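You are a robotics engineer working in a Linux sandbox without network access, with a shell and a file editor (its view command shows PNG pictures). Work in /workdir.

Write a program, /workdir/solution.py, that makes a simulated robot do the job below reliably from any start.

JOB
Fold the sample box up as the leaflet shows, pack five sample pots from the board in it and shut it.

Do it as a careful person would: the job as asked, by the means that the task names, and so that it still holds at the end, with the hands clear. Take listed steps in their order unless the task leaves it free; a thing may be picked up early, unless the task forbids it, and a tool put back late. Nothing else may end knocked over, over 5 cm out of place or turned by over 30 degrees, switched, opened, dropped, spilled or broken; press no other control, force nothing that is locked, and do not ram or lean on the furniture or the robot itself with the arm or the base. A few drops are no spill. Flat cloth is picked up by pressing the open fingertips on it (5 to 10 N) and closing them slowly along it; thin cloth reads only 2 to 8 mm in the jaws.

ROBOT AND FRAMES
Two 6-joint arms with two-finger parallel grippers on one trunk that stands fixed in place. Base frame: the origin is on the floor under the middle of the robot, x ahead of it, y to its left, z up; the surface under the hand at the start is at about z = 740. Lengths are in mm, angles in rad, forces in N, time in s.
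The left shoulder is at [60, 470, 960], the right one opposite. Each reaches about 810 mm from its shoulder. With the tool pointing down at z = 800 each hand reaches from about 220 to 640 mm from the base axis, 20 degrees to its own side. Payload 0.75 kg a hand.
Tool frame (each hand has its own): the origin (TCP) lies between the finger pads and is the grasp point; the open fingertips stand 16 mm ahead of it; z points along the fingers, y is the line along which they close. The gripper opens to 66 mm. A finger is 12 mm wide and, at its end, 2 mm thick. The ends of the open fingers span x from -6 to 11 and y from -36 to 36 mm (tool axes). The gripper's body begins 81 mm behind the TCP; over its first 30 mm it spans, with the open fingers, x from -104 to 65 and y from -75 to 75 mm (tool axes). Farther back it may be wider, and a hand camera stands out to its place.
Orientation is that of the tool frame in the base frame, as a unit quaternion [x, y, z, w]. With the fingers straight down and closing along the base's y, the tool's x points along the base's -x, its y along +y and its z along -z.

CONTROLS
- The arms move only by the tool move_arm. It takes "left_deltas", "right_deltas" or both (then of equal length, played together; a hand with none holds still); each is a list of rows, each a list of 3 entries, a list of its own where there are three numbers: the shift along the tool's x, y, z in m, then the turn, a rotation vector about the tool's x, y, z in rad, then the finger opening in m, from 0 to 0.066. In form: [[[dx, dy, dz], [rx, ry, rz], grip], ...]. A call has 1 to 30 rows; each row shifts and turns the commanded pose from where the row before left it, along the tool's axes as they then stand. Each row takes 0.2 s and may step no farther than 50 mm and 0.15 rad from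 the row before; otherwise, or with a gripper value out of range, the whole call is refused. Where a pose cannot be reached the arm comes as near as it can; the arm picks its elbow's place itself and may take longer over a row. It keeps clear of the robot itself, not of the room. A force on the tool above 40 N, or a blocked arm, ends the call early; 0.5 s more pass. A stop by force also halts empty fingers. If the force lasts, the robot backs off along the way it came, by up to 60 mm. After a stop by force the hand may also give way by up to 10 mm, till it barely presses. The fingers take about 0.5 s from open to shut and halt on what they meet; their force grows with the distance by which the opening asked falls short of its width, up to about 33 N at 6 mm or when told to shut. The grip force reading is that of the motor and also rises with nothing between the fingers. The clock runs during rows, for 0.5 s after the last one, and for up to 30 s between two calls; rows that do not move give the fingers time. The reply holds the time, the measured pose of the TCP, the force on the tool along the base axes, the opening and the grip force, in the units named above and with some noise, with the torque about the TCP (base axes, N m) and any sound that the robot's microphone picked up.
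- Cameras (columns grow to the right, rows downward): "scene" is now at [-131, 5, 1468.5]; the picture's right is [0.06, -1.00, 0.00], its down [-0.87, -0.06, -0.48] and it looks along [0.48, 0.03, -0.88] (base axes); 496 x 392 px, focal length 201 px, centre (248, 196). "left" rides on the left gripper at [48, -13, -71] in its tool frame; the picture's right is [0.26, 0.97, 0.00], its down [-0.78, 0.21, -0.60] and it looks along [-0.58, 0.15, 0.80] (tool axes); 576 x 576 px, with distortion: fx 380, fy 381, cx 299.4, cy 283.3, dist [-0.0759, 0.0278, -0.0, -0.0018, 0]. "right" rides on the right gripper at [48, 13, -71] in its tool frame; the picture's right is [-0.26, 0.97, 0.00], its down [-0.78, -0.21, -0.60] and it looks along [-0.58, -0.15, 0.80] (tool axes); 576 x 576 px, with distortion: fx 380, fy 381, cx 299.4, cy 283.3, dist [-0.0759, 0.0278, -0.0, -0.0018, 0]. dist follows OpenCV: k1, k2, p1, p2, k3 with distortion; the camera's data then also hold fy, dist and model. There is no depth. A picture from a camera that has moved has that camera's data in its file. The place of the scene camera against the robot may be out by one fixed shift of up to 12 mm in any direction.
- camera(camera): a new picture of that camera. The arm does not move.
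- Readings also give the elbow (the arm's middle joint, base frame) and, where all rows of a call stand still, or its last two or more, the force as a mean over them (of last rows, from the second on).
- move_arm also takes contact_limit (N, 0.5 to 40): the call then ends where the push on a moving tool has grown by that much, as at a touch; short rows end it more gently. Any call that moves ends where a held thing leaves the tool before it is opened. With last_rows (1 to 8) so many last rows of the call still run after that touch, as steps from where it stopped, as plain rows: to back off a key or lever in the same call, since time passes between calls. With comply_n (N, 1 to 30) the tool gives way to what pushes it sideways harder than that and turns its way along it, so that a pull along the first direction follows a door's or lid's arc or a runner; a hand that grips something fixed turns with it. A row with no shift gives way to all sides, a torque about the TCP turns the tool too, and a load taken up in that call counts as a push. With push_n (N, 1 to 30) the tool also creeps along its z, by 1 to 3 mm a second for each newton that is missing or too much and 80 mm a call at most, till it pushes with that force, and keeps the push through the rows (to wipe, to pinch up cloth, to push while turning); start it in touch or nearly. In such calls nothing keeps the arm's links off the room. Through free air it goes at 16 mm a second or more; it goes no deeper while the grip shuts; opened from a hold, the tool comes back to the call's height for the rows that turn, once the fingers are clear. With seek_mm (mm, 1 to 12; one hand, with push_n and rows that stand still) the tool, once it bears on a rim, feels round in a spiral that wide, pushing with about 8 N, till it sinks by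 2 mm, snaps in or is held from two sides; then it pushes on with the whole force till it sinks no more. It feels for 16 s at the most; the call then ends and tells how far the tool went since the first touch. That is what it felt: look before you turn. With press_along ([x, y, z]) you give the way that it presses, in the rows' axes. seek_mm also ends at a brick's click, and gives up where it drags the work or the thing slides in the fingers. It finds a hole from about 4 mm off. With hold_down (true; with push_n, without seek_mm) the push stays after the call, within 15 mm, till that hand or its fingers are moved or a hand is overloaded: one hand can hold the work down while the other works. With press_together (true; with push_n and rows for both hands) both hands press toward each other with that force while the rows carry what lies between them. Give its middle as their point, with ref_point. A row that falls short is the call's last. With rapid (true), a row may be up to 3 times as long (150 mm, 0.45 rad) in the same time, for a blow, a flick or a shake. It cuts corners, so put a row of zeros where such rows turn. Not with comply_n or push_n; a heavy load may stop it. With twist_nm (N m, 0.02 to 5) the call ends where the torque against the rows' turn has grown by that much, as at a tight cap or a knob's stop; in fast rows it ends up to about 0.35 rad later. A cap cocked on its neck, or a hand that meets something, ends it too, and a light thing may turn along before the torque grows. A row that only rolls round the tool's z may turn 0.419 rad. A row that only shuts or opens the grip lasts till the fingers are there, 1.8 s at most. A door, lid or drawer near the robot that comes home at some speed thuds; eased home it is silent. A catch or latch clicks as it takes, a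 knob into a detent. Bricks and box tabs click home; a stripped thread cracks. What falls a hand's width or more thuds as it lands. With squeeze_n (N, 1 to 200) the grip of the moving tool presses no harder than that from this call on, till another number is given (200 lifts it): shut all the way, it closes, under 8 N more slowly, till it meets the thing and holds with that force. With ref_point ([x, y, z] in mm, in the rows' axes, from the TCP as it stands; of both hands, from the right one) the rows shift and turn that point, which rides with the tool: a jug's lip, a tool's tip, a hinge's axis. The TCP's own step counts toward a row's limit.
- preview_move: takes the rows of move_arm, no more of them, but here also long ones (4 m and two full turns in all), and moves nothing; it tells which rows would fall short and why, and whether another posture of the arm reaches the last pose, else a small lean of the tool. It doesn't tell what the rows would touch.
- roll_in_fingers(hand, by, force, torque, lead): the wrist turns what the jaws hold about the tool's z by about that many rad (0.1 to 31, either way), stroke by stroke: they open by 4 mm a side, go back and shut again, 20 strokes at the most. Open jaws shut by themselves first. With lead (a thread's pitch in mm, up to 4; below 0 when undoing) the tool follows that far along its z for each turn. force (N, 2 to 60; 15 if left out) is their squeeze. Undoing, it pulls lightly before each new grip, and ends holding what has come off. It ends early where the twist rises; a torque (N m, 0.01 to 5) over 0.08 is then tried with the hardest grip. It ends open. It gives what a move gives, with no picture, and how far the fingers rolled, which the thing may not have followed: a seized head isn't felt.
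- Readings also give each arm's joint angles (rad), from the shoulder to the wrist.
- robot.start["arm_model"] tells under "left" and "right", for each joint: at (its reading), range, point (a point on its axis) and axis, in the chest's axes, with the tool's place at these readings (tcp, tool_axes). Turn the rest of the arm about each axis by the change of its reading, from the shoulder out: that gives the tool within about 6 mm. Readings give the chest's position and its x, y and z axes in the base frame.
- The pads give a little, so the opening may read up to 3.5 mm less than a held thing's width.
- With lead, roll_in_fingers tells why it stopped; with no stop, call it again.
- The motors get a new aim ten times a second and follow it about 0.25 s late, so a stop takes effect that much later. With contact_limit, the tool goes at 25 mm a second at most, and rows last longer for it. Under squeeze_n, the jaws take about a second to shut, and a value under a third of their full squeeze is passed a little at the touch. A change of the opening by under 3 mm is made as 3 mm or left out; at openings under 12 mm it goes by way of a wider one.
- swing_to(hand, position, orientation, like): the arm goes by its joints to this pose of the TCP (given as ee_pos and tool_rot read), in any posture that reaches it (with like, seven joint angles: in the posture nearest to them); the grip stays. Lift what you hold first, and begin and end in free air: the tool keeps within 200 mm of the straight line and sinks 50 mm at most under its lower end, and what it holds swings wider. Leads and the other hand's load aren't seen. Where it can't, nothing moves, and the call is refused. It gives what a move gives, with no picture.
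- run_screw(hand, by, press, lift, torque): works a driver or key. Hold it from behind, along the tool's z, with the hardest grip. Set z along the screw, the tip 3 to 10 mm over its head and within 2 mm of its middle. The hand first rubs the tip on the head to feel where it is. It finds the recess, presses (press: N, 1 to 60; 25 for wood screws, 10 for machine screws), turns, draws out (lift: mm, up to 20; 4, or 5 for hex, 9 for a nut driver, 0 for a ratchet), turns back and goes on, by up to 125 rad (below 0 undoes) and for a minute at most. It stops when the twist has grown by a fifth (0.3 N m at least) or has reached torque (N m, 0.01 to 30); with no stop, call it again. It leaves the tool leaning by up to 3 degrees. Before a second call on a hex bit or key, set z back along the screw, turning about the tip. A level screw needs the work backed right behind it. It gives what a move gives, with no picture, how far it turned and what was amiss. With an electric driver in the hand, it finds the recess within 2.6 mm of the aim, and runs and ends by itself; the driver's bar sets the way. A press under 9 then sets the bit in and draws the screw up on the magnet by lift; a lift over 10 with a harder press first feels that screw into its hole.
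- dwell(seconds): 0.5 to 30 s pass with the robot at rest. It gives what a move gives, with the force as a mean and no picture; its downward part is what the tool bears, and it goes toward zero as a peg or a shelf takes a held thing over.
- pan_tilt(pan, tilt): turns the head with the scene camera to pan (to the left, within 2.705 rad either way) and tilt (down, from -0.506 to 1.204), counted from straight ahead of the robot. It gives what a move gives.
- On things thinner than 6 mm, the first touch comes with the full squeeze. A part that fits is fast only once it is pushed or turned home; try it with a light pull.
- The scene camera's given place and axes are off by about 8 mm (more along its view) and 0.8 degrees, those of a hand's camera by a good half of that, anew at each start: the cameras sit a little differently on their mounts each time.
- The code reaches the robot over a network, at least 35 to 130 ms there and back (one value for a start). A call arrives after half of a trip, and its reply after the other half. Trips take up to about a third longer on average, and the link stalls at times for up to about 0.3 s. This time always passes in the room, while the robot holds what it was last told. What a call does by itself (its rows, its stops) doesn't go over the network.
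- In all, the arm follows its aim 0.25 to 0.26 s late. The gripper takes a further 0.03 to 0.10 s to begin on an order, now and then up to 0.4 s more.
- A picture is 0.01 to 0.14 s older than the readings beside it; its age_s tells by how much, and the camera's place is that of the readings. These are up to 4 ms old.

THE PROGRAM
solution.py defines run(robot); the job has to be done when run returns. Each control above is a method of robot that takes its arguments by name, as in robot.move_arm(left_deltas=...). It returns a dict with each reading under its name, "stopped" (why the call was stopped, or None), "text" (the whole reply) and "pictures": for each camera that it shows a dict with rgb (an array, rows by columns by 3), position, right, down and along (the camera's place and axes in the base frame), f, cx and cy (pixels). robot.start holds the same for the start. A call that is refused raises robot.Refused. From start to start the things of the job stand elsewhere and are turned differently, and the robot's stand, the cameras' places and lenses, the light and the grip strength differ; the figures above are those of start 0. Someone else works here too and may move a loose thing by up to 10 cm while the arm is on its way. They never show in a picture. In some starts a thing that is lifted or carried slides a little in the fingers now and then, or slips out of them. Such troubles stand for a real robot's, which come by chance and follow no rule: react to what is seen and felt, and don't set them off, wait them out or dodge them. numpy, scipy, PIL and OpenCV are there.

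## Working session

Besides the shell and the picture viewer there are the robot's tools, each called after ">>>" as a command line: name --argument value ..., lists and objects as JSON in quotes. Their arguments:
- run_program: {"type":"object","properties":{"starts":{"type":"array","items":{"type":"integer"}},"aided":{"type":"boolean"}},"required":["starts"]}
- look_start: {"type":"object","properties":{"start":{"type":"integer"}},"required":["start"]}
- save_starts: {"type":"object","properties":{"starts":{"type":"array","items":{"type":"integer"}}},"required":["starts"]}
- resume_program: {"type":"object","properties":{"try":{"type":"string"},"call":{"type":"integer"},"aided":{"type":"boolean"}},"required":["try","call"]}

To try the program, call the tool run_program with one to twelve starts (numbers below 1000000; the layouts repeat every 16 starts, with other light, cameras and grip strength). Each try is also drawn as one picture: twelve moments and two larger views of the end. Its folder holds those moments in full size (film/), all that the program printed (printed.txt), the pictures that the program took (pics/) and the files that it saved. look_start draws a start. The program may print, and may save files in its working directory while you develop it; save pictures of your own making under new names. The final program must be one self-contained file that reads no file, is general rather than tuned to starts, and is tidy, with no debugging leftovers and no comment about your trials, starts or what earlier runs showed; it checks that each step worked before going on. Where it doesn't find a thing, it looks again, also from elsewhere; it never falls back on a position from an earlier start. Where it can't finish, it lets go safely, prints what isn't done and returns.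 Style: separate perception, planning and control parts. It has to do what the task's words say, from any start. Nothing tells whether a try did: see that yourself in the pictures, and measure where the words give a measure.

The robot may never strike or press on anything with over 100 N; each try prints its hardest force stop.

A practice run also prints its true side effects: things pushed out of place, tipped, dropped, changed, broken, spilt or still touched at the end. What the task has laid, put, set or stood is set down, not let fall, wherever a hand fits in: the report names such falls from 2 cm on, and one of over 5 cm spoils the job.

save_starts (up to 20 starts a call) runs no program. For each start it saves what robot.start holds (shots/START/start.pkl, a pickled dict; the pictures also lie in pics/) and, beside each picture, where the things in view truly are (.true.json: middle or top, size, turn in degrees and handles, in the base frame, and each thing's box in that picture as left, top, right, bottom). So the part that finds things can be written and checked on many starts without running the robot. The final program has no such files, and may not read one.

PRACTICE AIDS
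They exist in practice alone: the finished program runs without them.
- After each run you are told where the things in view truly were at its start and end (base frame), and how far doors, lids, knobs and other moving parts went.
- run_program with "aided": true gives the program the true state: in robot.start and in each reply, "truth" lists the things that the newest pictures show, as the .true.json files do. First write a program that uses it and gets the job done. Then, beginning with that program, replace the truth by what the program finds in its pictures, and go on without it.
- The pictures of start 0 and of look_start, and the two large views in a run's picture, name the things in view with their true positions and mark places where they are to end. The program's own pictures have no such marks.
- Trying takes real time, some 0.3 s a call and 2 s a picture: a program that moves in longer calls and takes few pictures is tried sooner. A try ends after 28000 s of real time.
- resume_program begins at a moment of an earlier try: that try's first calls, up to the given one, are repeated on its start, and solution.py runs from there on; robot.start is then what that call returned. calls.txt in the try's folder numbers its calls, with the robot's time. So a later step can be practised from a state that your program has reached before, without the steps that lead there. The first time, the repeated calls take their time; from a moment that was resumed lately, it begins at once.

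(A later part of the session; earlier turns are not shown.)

```bash
cd /workdir && sed -n 400,790p src/c_plan.py
```

```text
    """A point on the outside of the lid, so far from its hinge, while the back wall stands."""
    return vectors(0, 74 - along * cosd(slope) + CARD / 2 * sind(slope), 50.7 + along * sind(slope) + CARD / 2 * cosd(slope))


@functools.cache
def tuck_ways():
    """Ways for the hand in front: it keeps the box from sliding, then takes the lid by its edge and tucks the flap in."""
    ways = []
    for (tilt, gap, inmost), flip, lean in itertools.product(((-25, 35, 104), (-15, 40, 97)), (1, -1), (0, -15, 15, -28, 28)):
        def fork(points, tilts=tilt):
            return Stroke.of_tip(points, hand_rot(90, tilts, lean, flip), gap, flip)

        edge = inmost + 26
        around = polyline([(0, -84, 38), (0, -102, 60), (0, -102, 150), (0, -24, 178)], 14)
        slopes = ramp(50, 25, 2.5)
        pressed = fork(lid_top(np.array([7, 5, 3.5, 2, 1, 0.5]), 128))
        strokes = {'descend': fork(polyline([(0, -92, 110), (0, -86, 38), (0, -77, 36)], 15), -38),
                   'around': fork(around, np.interp(range(len(around)), [3, 9], [-38, tilt])),
                   'take': fork(np.r_[[(0, -16, 164)], lid_top(slopes, edge - (slopes - 25) / 5)]),
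                   'push': fork(lid_top(np.linspace(25, 21, 9), np.linspace(edge, inmost, 9))),
                   'tuck': fork(lid_top(ramp(21, 13, 2), inmost + np.array([0, 0, 1, 2]))),
                   'slip': fork(lid_top(np.linspace(12.5, 9, 6), np.linspace(inmost + 6, 128, 6))),
                   'press': pressed, 'leave': pressed.onward(20 * Z, 4) + pressed.shifted(20 * Z).onward(60 * Z, 20)}
        ways.append(Way(strokes, FRONT, ({'back wall': 90, 'lid': 65},), cost=abs(lean) / 5, leading=LID))
    return tuple(ways)


@functools.cache
def lid_ways():
    """Ways for the hand behind: one finger sweeps back wall and lid over, and the other ends as a stop behind the wall."""
    ways, walls, slopes = [], ramp(40, 90, 5), ramp(90, 28, 4)
    rising = np.r_[vectors(0, [235, 225, 210], [100, 102, 105]), vectors(0, 74 + 170 * cosd(walls), CARD / 2 + 170 * sind(walls))]
    points = np.r_[rising, lid_top(slopes, np.interp(slopes, [28, 60, 90], [56, 110, 121]))]
    tilts = np.r_[np.full(len(rising), 20), np.interp(slopes, [28, 60], [34, 20])]
    gaps = np.r_[np.linspace(20, FULL_GAP, len(rising)), np.full(len(slopes), FULL_GAP)]
    behind = vectors(0, [79, 76, 74, 73.5], 40)
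    _, across, up = (lid_top(28, 54) - behind).T
    for flip, lean in itertools.product((1, -1), (0, -15, 15, -28, 28)):
        sweep = Stroke.of_tip(points, hand_rot(90, tilts, lean, flip), gaps, -flip)
        stop = Stroke.of_tip(behind, hand_rot(90, np.degrees(np.arctan2(up, -across)), lean, flip), np.hypot(across, up), flip)
        strokes = {'descend': sweep[[0] * 5].shifted(vectors(0, 0, np.linspace(100, 0, 5))), 'sweep': sweep + stop,
                   'leave': stop.onward(12 * Y, 4) + stop.shifted(12 * Y).onward(70 * Z, 18)}
        ways.append(Way(strokes, (), ({}, {'back wall': 90}, SHUT), cost=abs(lean) / 5, leading=LID, partners=tuck_ways()))
    return tuple(ways)


SHUT = dict.fromkeys(LID, 90.0)
BACK_REST = 50.0
HOLD_SPOTS = {'base': grid([-50, -25, 0, 25, 50], [30, 48], [CARD]), 'wall top': grid([-80, -40, 0, 40, 80], [-70.5], [52.4])}


def hold_spots(way):
    return np.concatenate([spots for name, spots in HOLD_SPOTS.items() if name in way.held_on])


def plan_hold(hand, world, way, others):
    """The best pose in which a hand can press the box on the table while the other hand takes its way."""
    spots = hold_spots(way)
    spot, lean, roll = grid(np.arange(len(spots)), [0, 15, 28, 36, 44], [0, 45, 90, 135, 180, -135, -90, -45]).T
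    points = world.box.frame.out(spots[spot.astype(int)])
    poses = Stroke.of_tip(points, leaning(hand, points, lean, roll))
    joints = solve_arm(hand, poses.tcp, poses.rot)
    spare, cost = joint_room(hand, joints), lean / 8 + np.linalg.norm(spots, axis=1)[spot.astype(int)] / 40 + np.abs(joints[:, 5])
    for stage in (*way.stages, None):
        left = np.flatnonzero(spare >= 0)
        if not len(left):
            return None, -np.inf
        balls = Arm(hand, joints[left]).balls(0.0)
        spare[left] = np.minimum(spare[left], room_between(balls, others) if stage is None else ball_room(balls, world.bent(stage), way.held_on))
    best = np.argmax(np.where(spare >= 0, np.minimum(spare, AMPLE) - cost, -np.inf))
    return (poses[int(best)], spare[best]) if spare[best] >= 0 else (None, -np.inf)


def rim_room(world, stages):
    """The mm that the moving panels have to spare from the other things while they pass through these stages."""
    rim = np.concatenate([world.box.bent(stage).rim(25, stage) for stage in stages])
    rim = rim[rim[:, 2] > TABLE_Z + 2 * CARD]
    return min(solid.distance(rim).min() for solid in world.fixtures()) - BODY_MARGIN if len(rim) else np.inf


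def partner_room(plan, world, others):
    """The mm that the hand with this plan has to spare, from the other arm as well."""
    if plan is None:
        return -np.inf
    path = plan.way.outline.placed(world.box.frame)
    balls = Arm(plan.hand, solve_arm(plan.hand, path.tcp, path.rot)).balls(path.gap)
    return min(plan.merit + plan.way.cost, room_between(balls, others).min() + HAND_MARGIN / 2)


def choose(ways, world, enough=np.inf, hands=HANDS):
    """The best plan that these ways offer where the box now is, or the first with enough room; None if there is none."""
    ranked, box_room = [], rim_room(world, ways[0].stages)
    for way, hand in itertools.product(ways, hands) if box_room >= 0 else ():
        path = way.outline.placed(world.box.frame)
        joints = solve_arm(hand, path.tcp, path.rot)
        spare = min(joint_room(hand, joints).min(), box_room, AMPLE, *-3 * TABLE.distance(path.tip[path.tip[:, 2] < TABLE_Z + 5]))
        if spare >= 0 and np.abs(np.diff(joints, axis=0)).max() < np.pi:
            ranked.append((spare - way.cost, spare, way, hand, joints))
    best, partners = None, {}
    for merit, spare, way, hand, joints in sorted(ranked, key=lambda entry: -entry[0]):
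        if best and (best.merit >= merit or best.merit + best.way.cost >= enough):
            break
        balls, hold = Arm(hand, joints).balls(way.outline.gap), None
        spare = min(spare, *(ball_room(balls, world.bent(stage), way.touching, way.leading).min() for stage in way.stages))
        if way.held_on and spare >= 0:
            hold, hold_room = plan_hold(OTHER[hand], world, way, balls)
            spare = min(spare, hold_room)
        if way.partners and spare >= 0:
            if hand not in partners:
                partners[hand] = choose(way.partners, world, enough, [OTHER[hand]])
            spare = min(spare, partner_room(partners[hand], world, Arm(hand, joints[-5]).balls(FULL_GAP)))
        if spare >= 0 and (not best or spare - way.cost > best.merit):
            best = Plan(way, hand, spare - way.cost, hold, partners.get(hand))
    return best


# ======================================================================================================================
# Planning: where the box has to stand for a step, and how it gets there
# ======================================================================================================================

MAP_CORNER, MAP_CELL, MAP_SIZE = np.array([-150.0, -700.0]), 5.0, np.array([250, 350])
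YAW_TO_MM, PASSING_ROOM, GOOD_ROOM, HOLDER_REACH, FAR_AWAY = 3.0, 14.0, 8.0, 700.0, (5000, 0, 0)
REACH_RADII, REACH_YAWS = np.arange(100, 900, 20.0), np.arange(-180, 181, 7.5)


def thinned(points, spacing):
    """One low and one high point, at most, of each square of this size."""
    return points[np.unique(np.c_[np.round(points[:, :2] / spacing), points[:, 2] > 20], axis=0, return_index=True)[1]]


class Floor:
    """Where on the table the box has room in its present shape, and the shortest ways to there."""

    def __init__(self, world, may_turn):
        cells = MAP_CORNER + MAP_CELL * grid(*map(np.arange, MAP_SIZE))
        layers = [np.min([solid.distance(vectors(*cells.T, TABLE_Z + height)) for solid in world.fixtures()], axis=0)
                  for height in (2, 40)]
        self.map = np.reshape(layers, (2, *MAP_SIZE))
        self.rim = thinned(world.box.frame.into(world.box.rim(20)), 14)
        here, self.step = world.box.place, 15.0 if may_turn else 6.0
        axes = [now + self.step * np.arange(min(0, np.ceil((low - now) / self.step)), max(0, (high - now) // self.step) + 1)
                for now, (low, high) in zip(here, [(280, 660), (-150, 600)])]
        axes.append(here[2] + np.arange(0, 360 if may_turn else 1, self.step / YAW_TO_MM))
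        self.places = grid(*axes)
        self.start = int(np.argmin(np.linalg.norm(self.places - here, axis=1)))
        self.room, overhang = self.survey(self.rim, self.places)
        toll = (1 + np.maximum(PASSING_ROOM - self.room, 0) / 2 + np.maximum(30 - self.room, 0) / 30 + overhang / 100
                + np.maximum(GOOD_ROOM - reach_at(grip_ways(world.box), self.places), 0))
        self.lengths, self.before = dijkstra(self.link(list(map(len, axes)), toll), directed=False, indices=self.start,
                                             return_predecessors=True)

    def work_room(self, box, way, places):
        """For each place, a guess at the room that the raised panels and the hand leave in a step."""
        rim = box.frame.into(np.concatenate([box.bent(stage).rim(25, stage) for stage in way.stages]))
        wrists = way.outline.tcp - 90 * way.outline.rot[..., 2]
        return np.minimum(self.survey(thinned(rim[rim[:, 2] > 20], 20), places)[0] - BODY_MARGIN,
                          self.survey(thinned(wrists, 30), places)[0] - 35)

    def survey(self, rim, places):
        """For each place, the mm between points of the box and the other things, and how far they overhang the table."""
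        rooms, overhangs = [], []
        for some in np.array_split(places, len(places) // 4000 + 1):
            points = rim[:, :2] @ np.swapaxes(turn(2, some[:, 2])[:, :2, :2], 1, 2) + some[:, None, :2]
            cells = np.clip(np.round((points - MAP_CORNER) / MAP_CELL).astype(int), 0, MAP_SIZE - 1)
            rooms.append(self.map[(rim[:, 2] > 20).astype(int), cells[..., 0], cells[..., 1]].min(-1, initial=99))
            overhangs.append((np.abs(points - TABLE.frame.origin[:2]) - TABLE.half[:2]).max((1, 2), initial=0))
        return np.concatenate(rooms), np.concatenate(overhangs)

    def link(self, shape, toll):
        free, nodes = self.room >= min(self.room[self.start] - 2, 1), np.arange(len(toll)).reshape(shape)
        pairs = [(nodes[1:], nodes[:-1], 1), (nodes[:, 1:], nodes[:, :-1], 1), (nodes[1:, 1:], nodes[:-1, :-1], 1.4),
                 (nodes[1:, :-1], nodes[:-1, 1:], 1.4), (nodes, np.roll(nodes, 1, axis=2), 1)]
        one, other, length = (np.concatenate([np.broadcast_to(pair[i], pair[0].shape).ravel() for pair in pairs]) for i in range(3))
        kept = free[one] & free[other]
        return coo_matrix(((self.step * length * (toll[one] + toll[other]) / 2)[kept], (one[kept], other[kept])), (len(toll),) * 2)

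    def path_to(self, node):
        """Places from where the box is to one of the places, in as few straight legs as leave it the room."""
        nodes = [node]
        while nodes[0] != self.start:
            nodes.insert(0, self.before[nodes[0]])
        corners, scale = self.places[nodes], np.array([1, 1, YAW_TO_MM])
        corners[:, 2] = np.unwrap(corners[:, 2], period=360)
        path, first = [corners[:1]], 0
        while first < len(nodes) - 1:
            for last in range(len(nodes) - 1, first, -1):
                leg = ramp(corners[first] * scale, corners[last] * scale, 12) / scale
                if self.survey(self.rim, leg)[0].min() >= min(self.room[nodes[first:last + 1]].min(), PASSING_ROOM) - 1:
                    break
            path.append(leg)
            first = last
        return np.concatenate(path)


@functools.cache
def reach_table(ways):
    """The room that an arm has in the best of these ways, by distance and yaw of the box as seen from its shoulder."""
    places = grid(SHOULDER['left'][0] + REACH_RADII, SHOULDER['left'][1:2], REACH_YAWS)
    rots, origins = turn(2, places[:, 2:]), vectors(places[:, :1], places[:, 1:2], TABLE_Z)
    best = np.full(len(places), -40.0)
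    for way in sorted(ways, key=lambda way: way.cost):
        marks, chosen = np.c_[way.outline.tcp, 200 * way.outline.rot.reshape(-1, 9)], [0]
        for _ in range(6):
            chosen.append(np.argmax(cdist(marks, marks[chosen]).min(-1)))
        poses, open_ = way.outline[sorted(chosen)], best < AMPLE - way.cost
        joints = solve_arm('left', rotate(rots[open_], poses.tcp) + origins[open_], rots[open_] @ poses.rot)
        spare = np.where(np.ptp(joints[..., 3:], axis=1).max(-1) < 3.6, joint_room('left', joints).min(-1), -40)
        best[open_] = np.maximum(best[open_], np.minimum(spare, 2 * AMPLE) - way.cost)
    return best.reshape(len(REACH_RADII), -1)


def reach_at(ways, places, hands=HANDS):
    """A quick guess at the merit of the best plan for each of many places of the box."""
    best = np.full(len(places), -np.inf)
    for hand in hands:
        x, y = (places[:, :2] - SHOULDER[hand][:2]).T
        at = [(np.hypot(x, y) - REACH_RADII[0]) / np.diff(REACH_RADII)[0],
              (wrap(places[:, 2] - np.degrees(np.arctan2(y, x))) - REACH_YAWS[0]) / np.diff(REACH_YAWS)[0]]
        merit = map_coordinates(reach_table(ways), at, order=1, mode='nearest')
        if ways[0].held_on:
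            spots = hold_spots(ways[0])[:, :2] @ np.swapaxes(turn(2, places[:, 2])[:, :2, :2], 1, 2) + places[:, None, :2]
            merit = np.minimum(merit, HOLDER_REACH - np.linalg.norm(spots - SHOULDER[OTHER[hand]][:2], axis=-1).min(-1))
        if ways[0].partners:
            merit = np.minimum(merit, reach_at(ways[0].partners, places, [OTHER[hand]]))
        best = np.maximum(best, merit)
    return best


def plan_station(world, agenda, tries=60):
    """A path to the place from which most of the coming steps can be done. The agenda lists groups of steps in order."""
    def worth(merits):
        total, onward, merits = 0.0, True, iter(merits)
        for group in agenda:
            group = np.array([next(merits) for _ in group])
            total = total + onward * (np.clip(group / GOOD_ROOM, 0, 1) * (1 + np.clip(group, 0, AMPLE) / 100)).sum(0)
            onward = onward & (group >= GOOD_ROOM).all(0)
        return total

    floor, steps = Floor(world, bool(grip_ways(world.box)[0].touching)), sum(agenda, [])
    nodes = np.flatnonzero(np.isfinite(floor.lengths))
    places, tolls = floor.places[nodes], floor.lengths[nodes] / 1500 + np.maximum(1 - floor.room[nodes] / PASSING_ROOM, 0)
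    guesses, stages = [], itertools.accumulate((step.result for step in steps), Box.bent, initial=world.box)
    for step, box in zip(steps, stages):
        guesses.append(np.minimum(reach_at(step.ways, places), floor.work_room(box, step.ways[0], places)))
    guesses = np.array(guesses)
    hopes, best, best_worth = np.where(worth(guesses) > 0, worth(guesses) - tolls, -np.inf), None, -np.inf
    for attempt in range(tries):
        at = np.argmax(hopes)
        if hopes[at] <= best_worth + attempt / tries:
            break
        merits, there = np.full(len(steps), -1.0), world.at(places[at])
        for number, step in enumerate(steps):
            hoped = np.r_[merits[:number], guesses[number:, at]]
            if worth(hoped) > worth(np.r_[merits[:number], -1, hoped[number + 1:]]):
                plan = choose(step.ways, there, AMPLE - 5)
                merits[number] = max(plan.merit, 0.5) if plan else -1
            there = there.bent(step.result)
        if worth(merits) > 0 and worth(merits) - tolls[at] > best_worth:
            best, best_worth = nodes[at], worth(merits) - tolls[at]
        apart = np.hypot(np.linalg.norm(places[:, :2] - places[at, :2], axis=1), YAW_TO_MM * wrap(places[:, 2] - places[at, 2]))
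        hopes -= (hopes[at] - worth(merits) + tolls[at]) * np.exp(-(apart / 70) ** 2)
        hopes[apart < 25] = -np.inf
    return None if best is None else floor.path_to(best)


def plan_slide(world, path):
    """The hold with which the box can be moved farthest along a path, and the part of the path that it allows."""
    best, rots = (1, np.inf, None), turn(2, path[:, 2])
    for way, hand in itertools.product(grip_ways(world.box), HANDS):
        held = way.strokes['hold'][-1].placed(way.frame)
        joints = solve_arm(hand, rotate(rots, held.tcp) + vectors(*path[:, :2].T, TABLE_Z), rots @ held.rot)
        spare = np.where(np.abs(np.diff(joints, axis=0, prepend=joints[:1])).max(-1) < 0.6, joint_room(hand, joints), -1)
        if spare[:2].min() < 0 or not choose([way], world.at(path[0]), hands=[hand]):
            continue
        spare = np.minimum(spare, ball_room(Arm(hand, joints).balls(34.0), world.at(FAR_AWAY)))
        for count in range(np.argmax(np.r_[spare, -1] < 0), 1, -1):
            merit = min(spare[:count].min(), AMPLE) - way.cost
            if (count, merit) > best[:2] and choose([way], world.at(path[count - 1]), hands=[hand]):
                best = (count, merit, Plan(way, hand, merit))
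    return best[2], path[:best[0]]


@dataclass
class Step:
    """A step of the folding: the panels that it moves, the angles at which it leaves them, and the least that will do."""
    name: str
    kind: str
    panels: tuple
    result: dict
    least: dict

    @property
    def ways(self):
        for_panel = {'flap': flap_ways, 'ear': ear_ways, 'wall': wall_ways}
        if self.kind in for_panel:
            return for_panel[self.kind](self.panels[0])
        return {'front': front_ways, 'back': back_ways, 'lid': lid_ways}[self.kind]()

    def holds(self, box):
        return all(box.angles[name] >= least for name, least in self.least.items())


def flap_step(name, angle):
    return Step(name, 'flap', (name,), {name: angle}, {name: angle - 15})


FOLDING = [[flap_step(name, 86.0) for name in SIDES],
           [Step(name, 'ear', (name,), {name: 85.0, PANELS[name].parent: 80.0}, {name: 76}) for name in PANELS if 'ear' in name],
           [Step(f'{name} upright', 'wall', (name,), {name: 85.0}, {name: 78}) for name in SIDES],
           [Step('front wall', 'front', ('front wall', 'inner wall'), ROLLED, dict.fromkeys(FRONT[:3], 78))],
           [flap_step('left lid wing', 100.0), flap_step('right lid wing', 100.0), flap_step('lid flap', 66.0)],
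           [Step('back wall', 'back', ('back wall', 'lid'), {'back wall': 41.0, 'lid': 2.0}, {'back wall': 30})]]
CLOSING = [[Step('lid', 'lid', ('back wall', 'lid', 'lid flap'), SHUT, {'back wall': 80, 'lid': 80})]]


# ======================================================================================================================
# Planning: the pots
# ======================================================================================================================

POT_SPOTS = np.array([(-52, 27), (52, 27), (0, 0), (-52, -27), (52, -27)], float)
GRIP_HEADINGS, GRIP_LEANS = np.arange(-180, 180, 15.0), np.array([0.0, -12, 12, -24, 24, -34, 34])
GRIP_HEIGHT, HOVER, RELEASE_GAP = 18.0, 80.0, 49.0


@dataclass
class Carry:
    """A hand, the feet of a pot before and after it is carried, and the poses of the hand as seen from each."""
    hand: str
    start: np.ndarray
    goal: np.ndarray
    pick: Stroke
    place: Stroke
    merit: float


def pot_grips(gap):
    headings, leans = grid(GRIP_HEADINGS, GRIP_LEANS).T
    return Stroke.of_pads(GRIP_HEIGHT * Z, hand_rot(headings, 0, leans), gap)


def rate_grips(hand, foot, gap, world):
    """The merit of each grip on a pot that stands here, by heading and lean."""
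    grips = pot_grips(gap).shifted(foot)
    joints = solve_arm(hand, grips.tcp + np.linspace(0, HOVER, 3)[:, None, None] * Z, grips.rot)
    spare = np.where(np.ptp(joints, axis=0).max(-1) < 1, joint_room(hand, joints).min(0), -1)
    reached = spare >= 0
    if reached.any():
        spare[reached] = np.minimum(spare[reached], ball_room(Arm(hand, joints[:, reached]).balls(gap), world).min(0))
    merit = np.where(spare >= 0, np.minimum(spare, AMPLE) - np.abs(joints[0, :, 5]), -np.inf)
    return merit.reshape(len(GRIP_HEADINGS), -1) - np.abs(GRIP_LEANS) / 4


def plan_carry(hand, world, start, goal):
    """The pot keeps upright if the hand leans alike at both ends."""
    world = world.without(start)
    picks, places = rate_grips(hand, start, FULL_GAP, world), rate_grips(hand, goal, RELEASE_GAP, world)
    merits = np.minimum(picks.max(0), places.max(0))
    lean = int(np.argmax(merits))
    pick, place = (int(np.argmax(rated[:, lean])) * len(GRIP_LEANS) + lean for rated in (picks, places))
    return Carry(hand, start, goal, pot_grips(FULL_GAP)[pick], pot_grips(RELEASE_GAP)[place], merits[lean])


def plan_packing(world):
    """The next carry: of a pot into the box, or else to a free place where the arm nearer to the box can take it over."""
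    def distance(hand, point):
        return np.linalg.norm(point[:2] - SHOULDER[hand][:2])

    free = [world.box.frame.out([*spot, CARD]) for spot in POT_SPOTS
            if all(np.linalg.norm(spot - taken) > 2 * POT_RADIUS + 3 for taken in world.packed)]
    near, far = sorted(HANDS, key=lambda hand: distance(hand, world.box.frame.origin))
    pots, fallback = sorted(world.pots, key=lambda pot: distance(near, pot)), []
    for hand, pot in itertools.product((near, far), pots):
        for goal in sorted(free, key=lambda goal: -distance(OTHER[hand], goal)):
            fallback.append(plan_carry(hand, world, pot, goal))
            if fallback[-1].merit >= GOOD_ROOM:
                return fallback[-1]
    solids = [*world.fixtures()[2:], *world.box.solids().values()]
    stops = [world.foot(x, y) for x, y in grid(np.arange(270, 600, 25.0), np.arange(-200, 250, 25.0))]
    stops = [stop for stop in stops if min(solid.distance(stop + 10 * Z) for solid in solids) > 2.6 * POT_RADIUS
             and np.ptp([world.foot(*stop[:2] + 1.3 * POT_RADIUS * way)[2] for way in grid((-1, 1), (-1, 1))]) == 0]
    for stop in sorted(stops, key=lambda stop: max(distance(hand, stop) for hand in HANDS))[:12] if pots else ():
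        onward = max((plan_carry(near, world, stop, goal).merit for goal in free), default=-np.inf)
        relay = plan_carry(far, world, pots[0], stop)
        fallback.append(replace(relay, merit=min(relay.merit, onward)))
        if fallback[-1].merit >= GOOD_ROOM:
            break
    best = max(fallback, key=lambda carry: carry.merit, default=None)
    return best if best and np.isfinite(best.merit) else None
```

```bash
cd /workdir && cat src/a_base.py
```

```text
"""Fold a roll-end sample box, pack five pots in it and shut it.

Parts: geometry, models (arms, hands, box), perception, planning, control, and the job itself.
Lengths are in mm. Joint angles are in rad, all other angles in degrees. The box frame has its origin on the table
under the middle of the base panel, Y toward the lid and X to the right as seen from the front wall.
"""
import contextlib
import functools
import itertools
import re
from dataclasses import dataclass, field, replace

import cv2
import numpy as np
from scipy.ndimage import map_coordinates
from scipy.sparse import coo_matrix
from scipy.sparse.csgraph import dijkstra
from scipy.spatial.distance import cdist
from scipy.spatial.transform import Rotation, Slerp


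class Trouble(Exception):
    """A step cannot go on as it was planned."""


# ======================================================================================================================
# Geometry
# ======================================================================================================================

X, Y, Z = np.eye(3)


def sind(angle):
    return np.sin(np.radians(angle))


def cosd(angle):
    return np.cos(np.radians(angle))


def unit(v):
    v = np.asarray(v, float)
    return v / np.maximum(np.linalg.norm(v, axis=-1, keepdims=True), 1e-12)


def spin(axis, angle):
    """Rotation matrices about coordinate axis 0, 1 or 2 for any array of angles in rad."""
    angle = np.asarray(angle, float)
    i, j = (axis + 1) % 3, (axis + 2) % 3
    rot = np.zeros(angle.shape + (3, 3))
    rot[..., axis, axis] = 1
    rot[..., i, i] = rot[..., j, j] = np.cos(angle)
    rot[..., j, i] = np.sin(angle)
    rot[..., i, j] = -rot[..., j, i]
    return rot


def turn(axis, degrees):
    return spin(axis, np.radians(degrees))


def from_rotvec(v):
    return cv2.Rodrigues(np.asarray(v, float))[0]


def to_rotvec(rot):
    return Rotation.from_matrix(rot).as_rotvec()


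def rotate(rot, v):
    return (rot @ np.asarray(v, float)[..., None])[..., 0]


def wrap(degrees):
    return (degrees + 180.0) % 360.0 - 180.0


def vectors(x, y, z):
    return np.stack(np.broadcast_arrays(x, y, z), axis=-1).astype(float)


def ramp(start, end, step):
    """Even values after start, up to and with end, at most step apart."""
    start, end = np.asarray(start, float), np.asarray(end, float)
    count = max(1, int(np.ceil(np.linalg.norm(end - start) / step)))
    return np.linspace(start, end, count + 1)[1:]


def polyline(points, step):
    points = np.asarray(points, float)
    return np.concatenate([points[:1]] + [ramp(a, b, step) for a, b in zip(points, points[1:])])


@dataclass
class Frame:
    origin: np.ndarray
    rot: np.ndarray

    @staticmethod
    def flat(x, y, yaw, z=0.0):
        return Frame(np.array([x, y, z], float), turn(2, yaw))

    @staticmethod
    def of_step(step):
        """The frame that is shifted by the first three numbers and turned by the last three."""
        return Frame(np.array(step[:3], float), from_rotvec(np.radians(step[3:])))

    def __matmul__(self, inner):
        return Frame(self.out(inner.origin), self.rot @ inner.rot)

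    def inverse(self):
        return Frame(self.into(np.zeros(3)), self.rot.T)

    def out(self, points):
        return np.asarray(points, float) @ self.rot.T + self.origin

    def into(self, points):
        return (np.asarray(points, float) - self.origin) @ self.rot


@dataclass
class Solid:
    """A block whose upright edges may be rounded off, up to a cylinder."""
    frame: Frame
    half: tuple
    rounding: float = 0.0

    def distance(self, points):
        beyond = np.abs(self.frame.into(points)) - self.half
        flat = beyond[..., :2] + self.rounding
        side = np.hypot(*np.moveaxis(np.maximum(flat, 0), -1, 0)) + np.minimum(flat.max(-1), 0) - self.rounding
        top = beyond[..., 2]
        return np.hypot(np.maximum(side, 0), np.maximum(top, 0)) + np.minimum(np.maximum(side, top), 0)

    def hides(self, eye, points, margin=0.0):
        start = self.frame.into(eye)
        ray = self.frame.into(points) - start + 1e-9
        half = np.add(self.half, margin)
        one, other = (-half - start) / ray, (half - start) / ray
        return np.maximum(np.minimum(one, other).max(-1), 0) < np.minimum(np.maximum(one, other).min(-1), 1)


# ======================================================================================================================
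# Models: arms and hands
# ======================================================================================================================

HANDS = ('left', 'right')
OTHER = {'left': 'right', 'right': 'left'}
TABLE_Z = 740.0
SHOULDER = {'left': np.array([60.0, 470.0, 960.0]), 'right': np.array([60.0, -470.0, 960.0])}
UPPER_ARM, FOREARM, WRIST_TO_TCP = np.array([59.5, 0.0, 300.0]), 300.0, 199.8
JOINT_RANGE = np.array([[-3.054, 3.054], [-1.815, 1.2217], [0.3, 3.107], [-3.054, 3.054], [0.25, 2.199], [-3.054, 3.054]])
JOINT_STIFFNESS = np.array([75.0, 262.0, 330.0, 70.0, 145.0, 18.0])
FULL_GAP, TIP_AHEAD, PADS = 66.0, 16.0, np.array([4.0, 0.0, 8.0])
TABLE = Solid(Frame.flat(510, 200, 0, TABLE_Z), (290, 500, 100))
PLINTH = Solid(Frame.flat(-67, 0, 0, 805), (250, 700, 33))


class Arm:
    """Where the links of one arm are, for an array of joint angles."""

    def __init__(self, hand, q):
        q = np.asarray(q, float)
        waist = spin(2, q[..., 0])
        upper = waist @ spin(1, q[..., 1])
        fore = upper @ spin(1, q[..., 2])
        rolled = fore @ spin(2, q[..., 3])
        self.rot = rolled @ spin(1, q[..., 4]) @ spin(2, q[..., 5])
        self.shoulder = np.broadcast_to(SHOULDER[hand], q.shape[:-1] + (3,))
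        self.elbow = self.shoulder + upper @ UPPER_ARM
        self.wrist = self.elbow + fore[..., 2] * FOREARM
        self.tcp = self.wrist + self.rot[..., 2] * WRIST_TO_TCP
        self.axes = np.stack([waist[..., 2], waist[..., 1], waist[..., 1], fore[..., 2], rolled[..., 1],
                              self.rot[..., 2]], axis=-2)
        self.pivots = np.stack([self.shoulder] * 2 + [self.elbow] + [self.wrist] * 3, axis=-2)

    def torques(self, point, force):
        """Joint torques in N m that go with a force at a point of the hand."""
        levers = np.cross(self.axes, point[..., None, :] - self.pivots)
        return (levers * np.asarray(force, float)[..., None, :]).sum(-1) / 1000

    def weight_torques(self):
        fore = self.wrist - self.elbow
        masses = [(0.8, self.shoulder + 0.75 * (self.elbow - self.shoulder), 1), (0.35, self.elbow + 0.35 * fore, 2),
                  (0.42, self.elbow + 0.83 * fore, 3), (0.12, self.wrist + 46 * self.rot[..., 2], 4),
                  (0.75, self.wrist + self.rot @ np.array([-10.0, 0.0, 110.0]), 5)]
        return sum(self.torques(place, -9.81 * mass * Z) * (np.arange(6) <= last) for mass, place, last in masses)

    def balls(self, gap):
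        """Centres of the balls that cover fingers, hand and forearm, in the order of BALL_RADII."""
        hand = hand_balls(gap) @ np.swapaxes(self.rot, -1, -2) + self.tcp[..., None, :]
        fore = self.wrist[..., None, :] + FOREARM_BALLS[:, None] * (self.elbow - self.wrist)[..., None, :]
        return np.concatenate([hand, fore], axis=-2)


def solve_arm(hand, tcp, rot):
    """Joint angles for tool poses, elbow up and wrist bent down. Beyond its length the arm is stretched out."""
    x, y, z = np.moveaxis(tcp - rot[..., 2] * WRIST_TO_TCP - SHOULDER[hand], -1, 0)
    upper, offset = np.linalg.norm(UPPER_ARM), np.arctan2(UPPER_ARM[0], UPPER_ARM[2])
    cosine = np.clip((x * x + y * y + z * z - upper ** 2 - FOREARM ** 2) / (2 * upper * FOREARM), -1, 1)
    bend = np.arccos(cosine)
    waist = np.arctan2(y, x)
    shoulder = np.arctan2(np.hypot(x, y), z) - np.arctan2(FOREARM * np.sin(bend), upper + FOREARM * cosine) - offset
    wrist = np.swapaxes(spin(2, waist) @ spin(1, shoulder + bend + offset), -1, -2) @ rot
    return np.stack([waist, shoulder, bend + offset, np.arctan2(wrist[..., 1, 2], wrist[..., 0, 2]),
                     np.arccos(np.clip(wrist[..., 2, 2], -1, 1)), np.arctan2(wrist[..., 2, 1], -wrist[..., 2, 0])], -1)


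def cover_hand():
    """Balls (x, y, z, radius) in the tool frame, for shut fingers, and the finger that each one rides on."""
    finger = [(x, y, z, r) for xs, y, z, r in [((1, 7), 1.7, 13, 2.6), ((-1, 9), 4, 4, 4), ((-3, 10), 6, -6, 6),
                                               ((-5, 12), 9, -18, 8), ((-10, 3, 16), 13, -33, 10),
                                               ((-16, 2, 19), 16, -48, 12), ((-10, 10), 17, -64, 12)] for x in xs]
    body = [(x, y, -85, 13) for x in (-9, 9) for y in (-64, -43, -21, 0, 21, 43, 64)]
    body += [(x, y, z, 20) for x in (-19, -2) for y in (-13, 13) for z in (-110, -135)]
    body += [(x, y, z, 17) for x, z in ((-97, -113), (-76, -121), (-50, -118)) for y in (-9, 9)]
    body += [(x, y, -84, 14) for x in (32, 52) for y in (-13, 13)]
    body += [(-3, 0, z, 40) for z in (-165, -195)]
    balls = [(x, side * y, z, r) for side in (-1, 1) for x, y, z, r in finger] + body
    return np.array(balls, float), np.repeat([-1.0, 1.0, 0.0], [len(finger), len(finger), len(body)])


HAND_BALLS, BALL_SIDES = cover_hand()
FOREARM_BALLS = np.linspace(0.15, 0.9, 6)
BALL_RADII = np.r_[HAND_BALLS[:, 3], np.full(len(FOREARM_BALLS), 36.0)]
ON_FINGER = np.r_[BALL_SIDES != 0, np.zeros(len(FOREARM_BALLS), bool)]


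def hand_balls(gap):
    return HAND_BALLS[:, :3] + np.multiply.outer(np.asarray(gap, float) / 2, BALL_SIDES)[..., None] * Y


def hand_rot(heading=0.0, tilt=0.0, lean=0.0, flip=1):
    """Fingers down, closing along the heading; the wrist tilts toward the heading and leans to the left of it.

    The finger at flip * y of the tool is the one that lies ahead."""
    upright = np.array([[0.0, flip, 0.0], [flip, 0.0, 0.0], [0.0, 0.0, -1.0]])
    return turn(2, heading) @ turn(1, tilt) @ turn(0, -np.asarray(lean, float)) @ upright


def fingertip(rot, side=0, gap=0.0):
    """In the tool frame, the lowest point of one finger's end (side +-1) or the point between the two (side 0)."""
    return vectors(4 - 5 * np.clip(10 * rot[..., 2, 0], -1, 1), np.multiply(side, gap) / 2, TIP_AHEAD)


@dataclass
class Stroke:
    """Poses of a hand in a row, with the finger gap, the opening to ask for, and the force to exert at the tip."""
    tcp: np.ndarray
    rot: np.ndarray
    tip: np.ndarray
    gap: np.ndarray
    grip: np.ndarray
    force: np.ndarray

    @staticmethod
    def of_tip(points, rot, gap=0.0, side=0, grip=None, force=(0, 0, 0)):
        points, rot = np.atleast_2d(np.asarray(points, float)), np.asarray(rot, float).reshape(-1, 3, 3)
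        count = max(len(points), len(rot), np.size(gap), np.size(grip), len(np.atleast_2d(force)))
        rot, gap = np.broadcast_to(rot, (count, 3, 3)), np.broadcast_to(np.asarray(gap, float), count)
        points = np.broadcast_to(points, (count, 3))
        grip = np.clip(np.broadcast_to(gap if grip is None else grip, count), 0, FULL_GAP)
        return Stroke(points - rotate(rot, fingertip(rot, side, gap)), rot, points, gap, grip,
                      np.broadcast_to(np.asarray(force, float), (count, 3)))

    @staticmethod
    def of_pads(points, rot, gap=0.0):
        """Poses with the middle of the finger pads at these points."""
        return Stroke.of_tip(points + rotate(rot, fingertip(rot) - PADS), rot, gap)

    def __len__(self):
        return len(self.tcp)

    def __add__(self, other):
        return Stroke(*(np.concatenate(pair) for pair in zip(vars(self).values(), vars(other).values())))

    def __getitem__(self, rows):
        rows = [rows] if np.isscalar(rows) else rows
        return Stroke(*(part[rows] for part in vars(self).values()))

    def placed(self, frame):
        return Stroke(frame.out(self.tcp), frame.rot @ self.rot, frame.out(self.tip), self.gap, self.grip,
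                      self.force @ frame.rot.T)

    def shifted(self, by):
        return replace(self, tcp=self.tcp + by, tip=self.tip + by)

    def turned(self, rot):
        """The same way of the tip, with the hand turned about it."""
        return replace(self, tcp=self.tip + (self.tcp - self.tip) @ rot.T, rot=rot @ self.rot)

    def onward(self, by, step):
        """A straight move on from the last pose."""
        shifts = ramp(np.zeros(3), by, step)
        return self[[-1] * len(shifts)].shifted(shifts)

    def pushing(self, force):
        return replace(self, force=np.broadcast_to(np.asarray(force, float), self.force.shape))

    def opened(self, gap):
        return replace(self, gap=np.full(len(self), float(gap)), grip=np.full(len(self), float(gap)))


# ======================================================================================================================
# Models: the box and the things around it
# ======================================================================================================================

CARD = 3.0
POT_RADIUS, POT_HEIGHT, POT_LID, POT_COUNT = 21.0, 25.0, 9.0, 5
BOARD_HALF = (80.0, 120.0, 4.5)
LEAFLET_SHEET = np.array([(-210, -96.5, 0), (210, -96.5, 0), (210, 40, 265), (-210, 40, 265)])
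TAB_SPAN, TAB_LENGTH, SLOT_SPAN, SLOT_ROW = (39, 72), 2.8, (38, 74), (-69.5, -65.5)


@dataclass
class Panel:
    """A panel of the flat blank: its outline, the middle of its crease, and the heading from it to its parent."""
    parent: str
    crease: tuple
    heading: float
    outline: list

    def __post_init__(self):
        self.outline = np.array(self.outline, float)
        self.frame = Frame.flat(*self.crease, self.heading)
        self.length = -self.frame.into(vectors(*self.outline.T, 0))[:, 0].min()

    def mirrored(self):
        return Panel(self.parent.replace('right', 'left'), (-self.crease[0], self.crease[1]), 180 - self.heading,
                     self.outline[::-1] * (-1, 1))

    def folded(self, angle):
        """The move that takes the flat panel to this angle against its parent."""
        hinge = self.frame.origin + Z * CARD / 2
        rot = self.frame.rot @ turn(1, angle) @ self.frame.rot.T
        return Frame(hinge - rot @ hinge, rot)


def cut_blank():
    def both(half):
        return half + [(-x, y) for x, y in half[::-1]]

    panels = {
        'base': Panel('', (0, 0), 0, both([(101.5, -74), (101.5, 74)])),
        'right side': Panel('base', (101.5, 0), 180, [(101.5, -70.7), (150.8, -70.7), (150.8, 70.8), (101.5, 70.8)]),
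        'right front ear': Panel('right side', (126, -70.7), 90,
                                 [(104.2, -70.7), (104.2, -129.8), (139, -129.8), (148.7, -110), (148.7, -70.7)]),
        'right back ear': Panel('right side', (126, 70.8), -90,
                                [(103.5, 70.8), (148.5, 70.8), (148.5, 108.5), (138.5, 128.6), (103.5, 128.6)]),
        'front wall': Panel('base', (0, -74), 90, both([(102.4, -123.4), (102.4, -74)])),
        'wall top': Panel('front wall', (0, -123.4), 90, both([(98.3, -130.1), (98.5, -123.4)])),
        'inner wall': Panel('wall top', (0, -130.1), 90, both([(96.7, -175.6), (98.3, -130.1)])),
        'back wall': Panel('base', (0, 74), -90, both([(101.3, 74), (101.3, 123.2)])),
        'lid': Panel('back wall', (0, 123.2), -90, both([(96.8, 123.2), (96.8, 261.2)])),
        'right lid wing': Panel('lid', (96.8, 207), 180, [(96.8, 129), (106.5, 133), (115.8, 140.7), (125.7, 153.5),
                                                          (136.4, 174.6), (136.4, 239), (96.8, 253.8)]),
        'lid flap': Panel('lid', (0, 261.5), -90, both([(90.8, 261.5), (79.3, 300)])),
    }
    panels.update({name.replace('right', 'left'): p.mirrored() for name, p in panels.items() if 'right' in name})
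    return panels


PANELS = cut_blank()


def lineage(name):
    """A panel and those that it hangs on."""
    return [name] + lineage(PANELS[name].parent) if name else []


@dataclass
class Box:
    x: float
    y: float
    yaw: float
    angles: dict = field(default_factory=lambda: dict.fromkeys(list(PANELS)[1:], 0.0))

    @property
    def frame(self):
        return on_table(self.place)

    @property
    def place(self):
        return np.array([self.x, self.y, self.yaw])

    def at(self, place):
        return Box(*map(float, place), dict(self.angles))

    def bent(self, angles):
        return Box(self.x, self.y, self.yaw, {**self.angles, **angles})

    def panel_frames(self):
        """For each panel, the frame that takes its points in the flat blank to where they now are."""
        frames = {'base': self.frame}
        for name, angle in self.angles.items():
            frames[name] = frames[PANELS[name].parent] @ PANELS[name].folded(angle)
        return frames

    def solids(self):
        result = {}
        for name, frame in self.panel_frames().items():
            low, high = PANELS[name].outline.min(0), PANELS[name].outline.max(0)
            result[name] = Solid(frame @ Frame.flat(*(low + high) / 2, 0, CARD / 2), (*(high - low) / 2, CARD / 2))
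        return result

    def raised_solids(self):
        return {name: solid for name, solid in self.solids().items() if solid.frame.origin[2] > TABLE_Z + 1.5 * CARD}

    def rim(self, step, hung_on=('base',)):
        """Points along the outlines of these panels and of all that hang on them."""
        rims = [frame.out(polyline(vectors(*np.r_[PANELS[name].outline, PANELS[name].outline[:1]].T, CARD / 2), step)[1:])
                for name, frame in self.panel_frames().items() if set(lineage(name)) & set(hung_on)]
        return np.concatenate([np.empty((0, 3)), *rims])


def apart(box, other):
    """How far the corners of two bases lie from each other, at the most."""
    corners = vectors(*PANELS['base'].outline.T, 0)
    return np.linalg.norm(box.frame.out(corners) - other.frame.out(corners), axis=1).max()


def on_table(place):
    return Frame.flat(*place, TABLE_Z)


def board_solid(place):
    return Solid(on_table(place) @ Frame.flat(0, 0, 0, BOARD_HALF[2]), BOARD_HALF)


def leaflet_solids(place):
    """The leaning sheet and the plate that it stands on."""
    if place is None:
        return []
    (half, foot, _), (_, top, height) = LEAFLET_SHEET[1:3]
    sheet = Frame(np.array([0, (foot + top) / 2, height / 2]), turn(0, np.degrees(np.arctan2(height, top - foot))))
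    return [Solid(on_table(place) @ sheet, (half, np.hypot(height, top - foot) / 2, 2)),
            Solid(on_table(place) @ Frame.flat(0, 0, 0, 10), (half, -foot, 10))]


def pot_solid(foot, margin=0.0):
    radius, half = POT_RADIUS + margin, POT_HEIGHT / 2
    return Solid(Frame.flat(foot[0], foot[1], 0, foot[2] + half), (radius, radius, half + margin), radius)


@dataclass
class World:
    """All that is known of the table: places of box, board and leaflet, feet of loose pots, spots of packed ones."""
    box: Box
    board: np.ndarray
    leaflet: np.ndarray
    pots: list
    packed: list = field(default_factory=list)

    def fixtures(self):
        return [PLINTH, board_solid(self.board), *leaflet_solids(self.leaflet), *map(pot_solid, self.pots)]

    def screens(self):
        """The things that may hide a part of the box."""
        return self.fixtures()[1:] + self.contents()

    def contents(self):
        return [pot_solid(self.box.frame.out([x, y, CARD])) for x, y in self.packed]

    def foot(self, x, y):
        """The point on which a pot would stand here: in the box, on the board or on the table."""
        point = np.array([x, y, TABLE_Z])
        return point + Z * (CARD if self.in_box(point) else 2 * BOARD_HALF[2] * (board_solid(self.board).distance(point + Z) < 0))

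    def in_box(self, point):
        return bool((np.abs(self.box.frame.into(point)[:2]) < PANELS['base'].outline.max(0)).all())

    def may_stand(self, x, y):
        """Whether a pot outside the box can be here."""
        point = self.foot(x, y) + POT_HEIGHT * Z
        return not self.in_box(point) and all(solid.distance(point) > 0 for solid in [PLINTH, *leaflet_solids(self.leaflet)])

    def without(self, pot):
        return replace(self, pots=[other for other in self.pots if np.linalg.norm(other - pot) > POT_RADIUS])

    def bent(self, angles):
        return replace(self, box=self.box.bent(angles))

    def at(self, place):
        return replace(self, box=self.box.at(place))
```

```bash
cd /workdir && cat src/d_control.py; cat dev/x15.py
```

```text
# ======================================================================================================================
# Control
# ======================================================================================================================

SAG = np.array([0.0, 2.1, 2.0, 6.0, 3.0, 0.0]) / 1000
FRICTION = np.array([0.3, 5.6, 4.5, 2.3, 3.3, 2.5]) / 1000
FRICTION_PER_LOAD = np.array([0.0, 1.0, 1.0, 5.0, 3.0, 0.0]) / 1000
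ROW_SHIFT, ROW_TURN, ROW_JOINT, ROWS_PER_CALL, MOST_PAUSES, MOST_ERROR = 42.0, 0.14, 0.17, 30, 8, 9.0


@dataclass
class Servo:
    """What is known of one arm: the joint angles ordered and aimed at, and the way that each joint last went."""
    ordered: np.ndarray
    aim: np.ndarray
    grip: float
    drift: np.ndarray = field(default_factory=lambda: np.zeros(6))
    in_step: bool = False


class Rig:
    """Moves the soft arms to true poses, allowing for their calibration, sag, friction and load."""

    def __init__(self, robot):
        self.robot, self.reading, self.clicks = robot, robot.start, 0
        self.calibration = first_calibrations(robot.start)
        self.servo = {hand: Servo(self.read_joints(hand), self.read_joints(hand), self.gap(hand)) for hand in HANDS}

    def forget_calibration(self):
        self.calibration = first_calibrations(self.robot.start)

    def read_joints(self, hand):
        return read_joints(self.reading, hand)

    def joints(self, hand):
        return self.read_joints(hand) + self.calibration[hand].joints

    def gap(self, hand):
        return read_gap(self.reading, hand)

    def balls(self, hand):
        return Arm(hand, self.joints(hand)).balls(self.gap(hand))[None]

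    def force(self, hand):
        return np.array(self.reading[hand + '_ft_force'], float)

    def torque(self, hand):
        return np.array(self.reading[hand + '_torque'], float)

    def pose(self, hand, side=0):
        """Where the hand truly is, as a stroke of one pose."""
        arm, gap = Arm(hand, self.joints(hand)), self.gap(hand)
        tip = arm.tcp + self.calibration[hand].shift + arm.rot @ fingertip(arm.rot, side, gap)
        return Stroke.of_tip(tip, arm.rot, gap, side, self.servo[hand].grip)

    def locate(self, hand, stroke):
        """Where the point of the hand truly is that the stroke's last pose has as its tip."""
        now = self.pose(hand)
        return now.tcp[0] + now.rot[0] @ stroke.rot[-1].T @ (stroke.tip[-1] - stroke.tcp[-1])

    def within_reach(self, hand, stroke):
        return joint_room(hand, solve_arm(hand, stroke.tcp - self.calibration[hand].shift, stroke.rot)) > -15

    def follow(self, hand, stroke, **options):
        """Plays a stroke; tells whether it ran to its end."""
        calibration = self.calibration[hand]
        if not self.within_reach(hand, stroke).all():
            raise Trouble(f'a pose is beyond the reach of the {hand} arm')
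        joints = solve_arm(hand, stroke.tcp - calibration.shift, stroke.rot)
        load = Arm(hand, joints).torques(stroke.tip - calibration.shift, stroke.force)
        return self.follow_joints(hand, joints, stroke.grip, load, **options)

    def follow_joints(self, hand, joints, grips, load=0.0, carrying=False, **options):
        """Unless a thing is being carried, it is no reason to stop that the fingers lose touch."""
        servo, other = self.servo[hand], self.servo[OTHER[hand]]
        orders, grips = self.orders_for(hand, joints, load), np.broadcast_to(grips, len(joints))
        done, pauses = 0, 0
        while done < len(orders):
            rows, served, kept = [], [], other.ordered
            for number in range(done, len(orders)):
                more = self.rows_between(hand, servo.ordered, orders[number], grips[number])
                if len(rows) + len(more) > ROWS_PER_CALL and rows:
                    break
                rows, served = rows + more, served + [number] * len(more)
                servo.ordered, servo.grip = orders[number], float(grips[number])
            done = served[-1] + 1
            if not self.call('move_arm', **{hand + '_deltas': rows}, **options):
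                row, pauses = re.search(r'row (\d+).*left the tool', self.reading['stopped']), pauses + 1
                if carrying or not row or pauses > MOST_PAUSES:
                    return False
                self.restore(OTHER[hand], kept)
                done = min(served[int(row[1]) - 1] + 1, len(orders) - 1)
        return True

    def orders_for(self, hand, joints, load):
        servo, aims = self.servo[hand], joints - self.calibration[hand].joints
        weights = Arm(hand, joints).weight_torques()
        orders = aims + load / JOINT_STIFFNESS - SAG * weights
        for aim, order, weight in zip(aims, orders, weights):
            servo.drift, servo.aim = np.clip(servo.drift + (aim - servo.aim) / 0.004, -1, 1), aim
            order += servo.drift * (FRICTION + FRICTION_PER_LOAD * np.abs(weight))
        return np.clip(orders, JOINT_RANGE[:, 0] + 0.002, JOINT_RANGE[:, 1] - 0.002)

    def restore(self, hand, order):
        """Gives a hand back the order that a stop has taken from it."""
        servo = self.servo[hand]
        rows, servo.ordered = self.rows_between(hand, servo.ordered, order, servo.grip), order
        self.call('move_arm', **{hand + '_deltas': rows})

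    @staticmethod
    def rows_between(hand, start, end, grip):
        for count in itertools.count(max(1, int(np.ceil(np.abs(end - start).max() / ROW_JOINT)))):
            arm = Arm(hand, np.linspace(start, end, count + 1))
            back = np.swapaxes(arm.rot[:-1], 1, 2)
            shifts, turns = rotate(back, np.diff(arm.tcp, axis=0)), to_rotvec(back @ arm.rot[1:])
            if np.linalg.norm(shifts, axis=1).max() <= ROW_SHIFT and np.linalg.norm(turns, axis=1).max() <= ROW_TURN:
                return [[list(shift / 1000), list(by), float(grip) / 1000] for shift, by in zip(shifts, turns)]

    def call(self, control, **arguments):
        try:
            self.reading = getattr(self.robot, control)(**arguments)
        except self.robot.Refused as refusal:
            for hand in HANDS:
                self.lose_step(hand)
            raise Trouble(f'{control} was refused: {refusal}') from None
        self.clicks += str(self.reading.get('heard')).count('click')
        if self.reading['stopped']:
            for hand in HANDS:
                self.lose_step(hand)
        return not self.reading['stopped']

    def lose_step(self, hand):
        """After a stop the robot holds the arm where it is, without pushing; its aim is no longer known exactly."""
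        servo, joints = self.servo[hand], self.read_joints(hand)
        servo.ordered, servo.in_step = joints - SAG * Arm(hand, self.joints(hand)).weight_torques(), False

    def regain_step(self, hand):
        """In free air, sets the robot's aim to the one on record, which rows can only change by steps."""
        servo = self.servo[hand]
        if not servo.in_step:
            arm = Arm(hand, servo.ordered)
            servo.in_step = self.call('swing_to', hand=hand, position=arm.tcp.tolist(),
                                      orientation=Rotation.from_matrix(arm.rot).as_quat().tolist())

    def move(self, hand, stroke, **options):
        if not self.follow(hand, stroke, **options):
            raise Trouble(f'the {hand} hand was stopped: {self.reading["stopped"]}')

    def wait(self, seconds):
        self.call('dwell', seconds=seconds)

    def touch(self, hand, stroke):
        """Follows a stroke that ends on a level surface, and sets the hand's height by it; tells the error found."""
        calibration = self.calibration[hand]
        self.move(hand, stroke)
        error = self.locate(hand, stroke)[2] - stroke.tip[-1, 2]
        if abs(error) > MOST_ERROR:
            raise Trouble(f'the {hand} hand has not come down where it should')
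        calibration.shift, self.servo[hand].aim = calibration.shift - Z * error, self.read_joints(hand)
        return error

    def press(self, hand, pose, newtons):
        """Feels for the level surface that the pose names, from just above it, and presses a fingertip on it."""
        calibration, shift = self.calibration[hand], self.calibration[hand].shift
        try:
            error = self.touch(hand, pose[[0] * 3].shifted(vectors(0, 0, [6, 3, 1])) + pose.pushing(-3 * Z))
            error += self.touch(hand, pose[[0, 0]].pushing(-newtons * Z))
            if abs(error) > MOST_ERROR or self.force(hand)[2] < newtons / 4:
                raise Trouble(f'the {hand} hand does not press where it should')
        except Trouble:
            calibration.shift = shift
            raise

    def picture(self, camera):
        self.wait(0.5)
        reply = self.robot.camera(camera=camera)
        return View(camera, reply['pictures'][camera], self.reading, self.calibration)
VARS={'D':(19,3),'E':(27,3),'F':(19,8),'G':(26,8)}
def run(robot):
    j=Dev(robot);rig=j.rig;j.quiet=True
    try:
        j.survey();rng=np.random.default_rng(int(abs(j.world.box.x)));todo=['left side','lid flap','right side','left lid wing','right lid wing']
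        def dx(name,hand): F=j.world.box.frame@PANELS[name].frame;return (F.rot.T@(F.origin-SHOULDER[hand]))[0]
        todo=[n for n in todo if dx(n,'left')<-100]
        for rnd in range(2):
          if rnd and todo: j.move_box([[flap_step(n,0.) for n in todo]])
          for name in list(todo):
           for var in rng.permutation(list(VARS)):
            plan=choose(flap_ways(name),j.world,AMPLE-5,['left'])
            if not plan or plan.merit<-5: break
            if name in todo: todo.remove(name)
            hand=plan.hand;L=PANELS[name].length
            r0=plan.way.strokes['outer seat'].rot[0];flip=int(np.sign(r0[0,1]));lean=float(np.round(np.degrees(np.arcsin(-r0[1,2]))))
            try:
                st0=j.begin(plan);st=j.level(plan,st0);R=st['outer seat'].rot[0]@st0['outer seat'].rot[0].T
                F=j.world.box.frame@plan.way.frame;x0=(j.spy.box().frame@plan.way.frame).origin;a0=j.spy.truth[name]['now']
                pinch=st['pinch 0'];rig.move(hand,pinch,squeeze_n=8);g=rig.gap(hand);inner=F.into(rig.pose(hand,flip).tip[0]);f=rig.force(hand)@F.rot
                line=f"{var} {ab(name)} {flip:+d} {lean:+.0f} d{(F.rot.T@(F.origin-SHOULDER[hand]))[:2].round()} a{a0:.0f} g{g-pinch.gap[-1]:+.1f} in{inner[0]:.1f} F{f[0]:.0f},{f[2]:.0f}"
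                th=np.r_[np.linspace(0,2.1,5),3,4.5,ramp(4.5,27,3.5)];behind=g-L
                slide=np.interp(th,[4,22],[0,1.5])
                anchor=vectors(behind-slide,0,CARD);to=on_flap(L,th,-CARD/2)-anchor
                sl,w=np.degrees(np.arctan2(to[:,2],-to[:,0])),np.linalg.norm(to,axis=1)
                tilts=sl-sl[0]+level_tilt(w[0],TIP_CLEAR);gaps=w*cosd(sl-tilts)
                P,H=VARS[var]
                rock=Stroke.of_tip(anchor+X*(inner[0]-behind),hand_rot(0,tilts,lean,flip),gaps,flip,g-5.5,vectors(H,0,-P)).placed(F).turned(R)
                for part in (th<12,(th>=12)&(th<19),th>=19):
                    part=rock[np.flatnonzero(part)];rig.move(hand,part,squeeze_n=10);f=rig.force(hand)@F.rot
                    now=j.spy.box().frame@plan.way.frame;mv=(F.rot.T@(now.origin-x0))[0];e=(rig.locate(hand,part)-part.tip[-1])@F.rot
                    line+=f" | {j.spy.truth[name]['now']:.0f} g{rig.gap(hand)-g:+.1f} m{mv:.0f} e{e[0]:.1f},{e[2]:.1f} F{f[0]:.0f},{f[2]:.0f}"
                rig.move(hand,replace(rock[[-2,-4,-6,-8,0,0]],grip=np.full(6,g+4)).pushing(-5*Z));rig.move(hand,rig.pose(hand).onward(70*Z,20))
                print('##',line)
            except Trouble as t:
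                print('##',var,name,'trouble',str(t)[:90]);j.withdraw(hand)
    except Exception: fail()
    finally: j.save()
```

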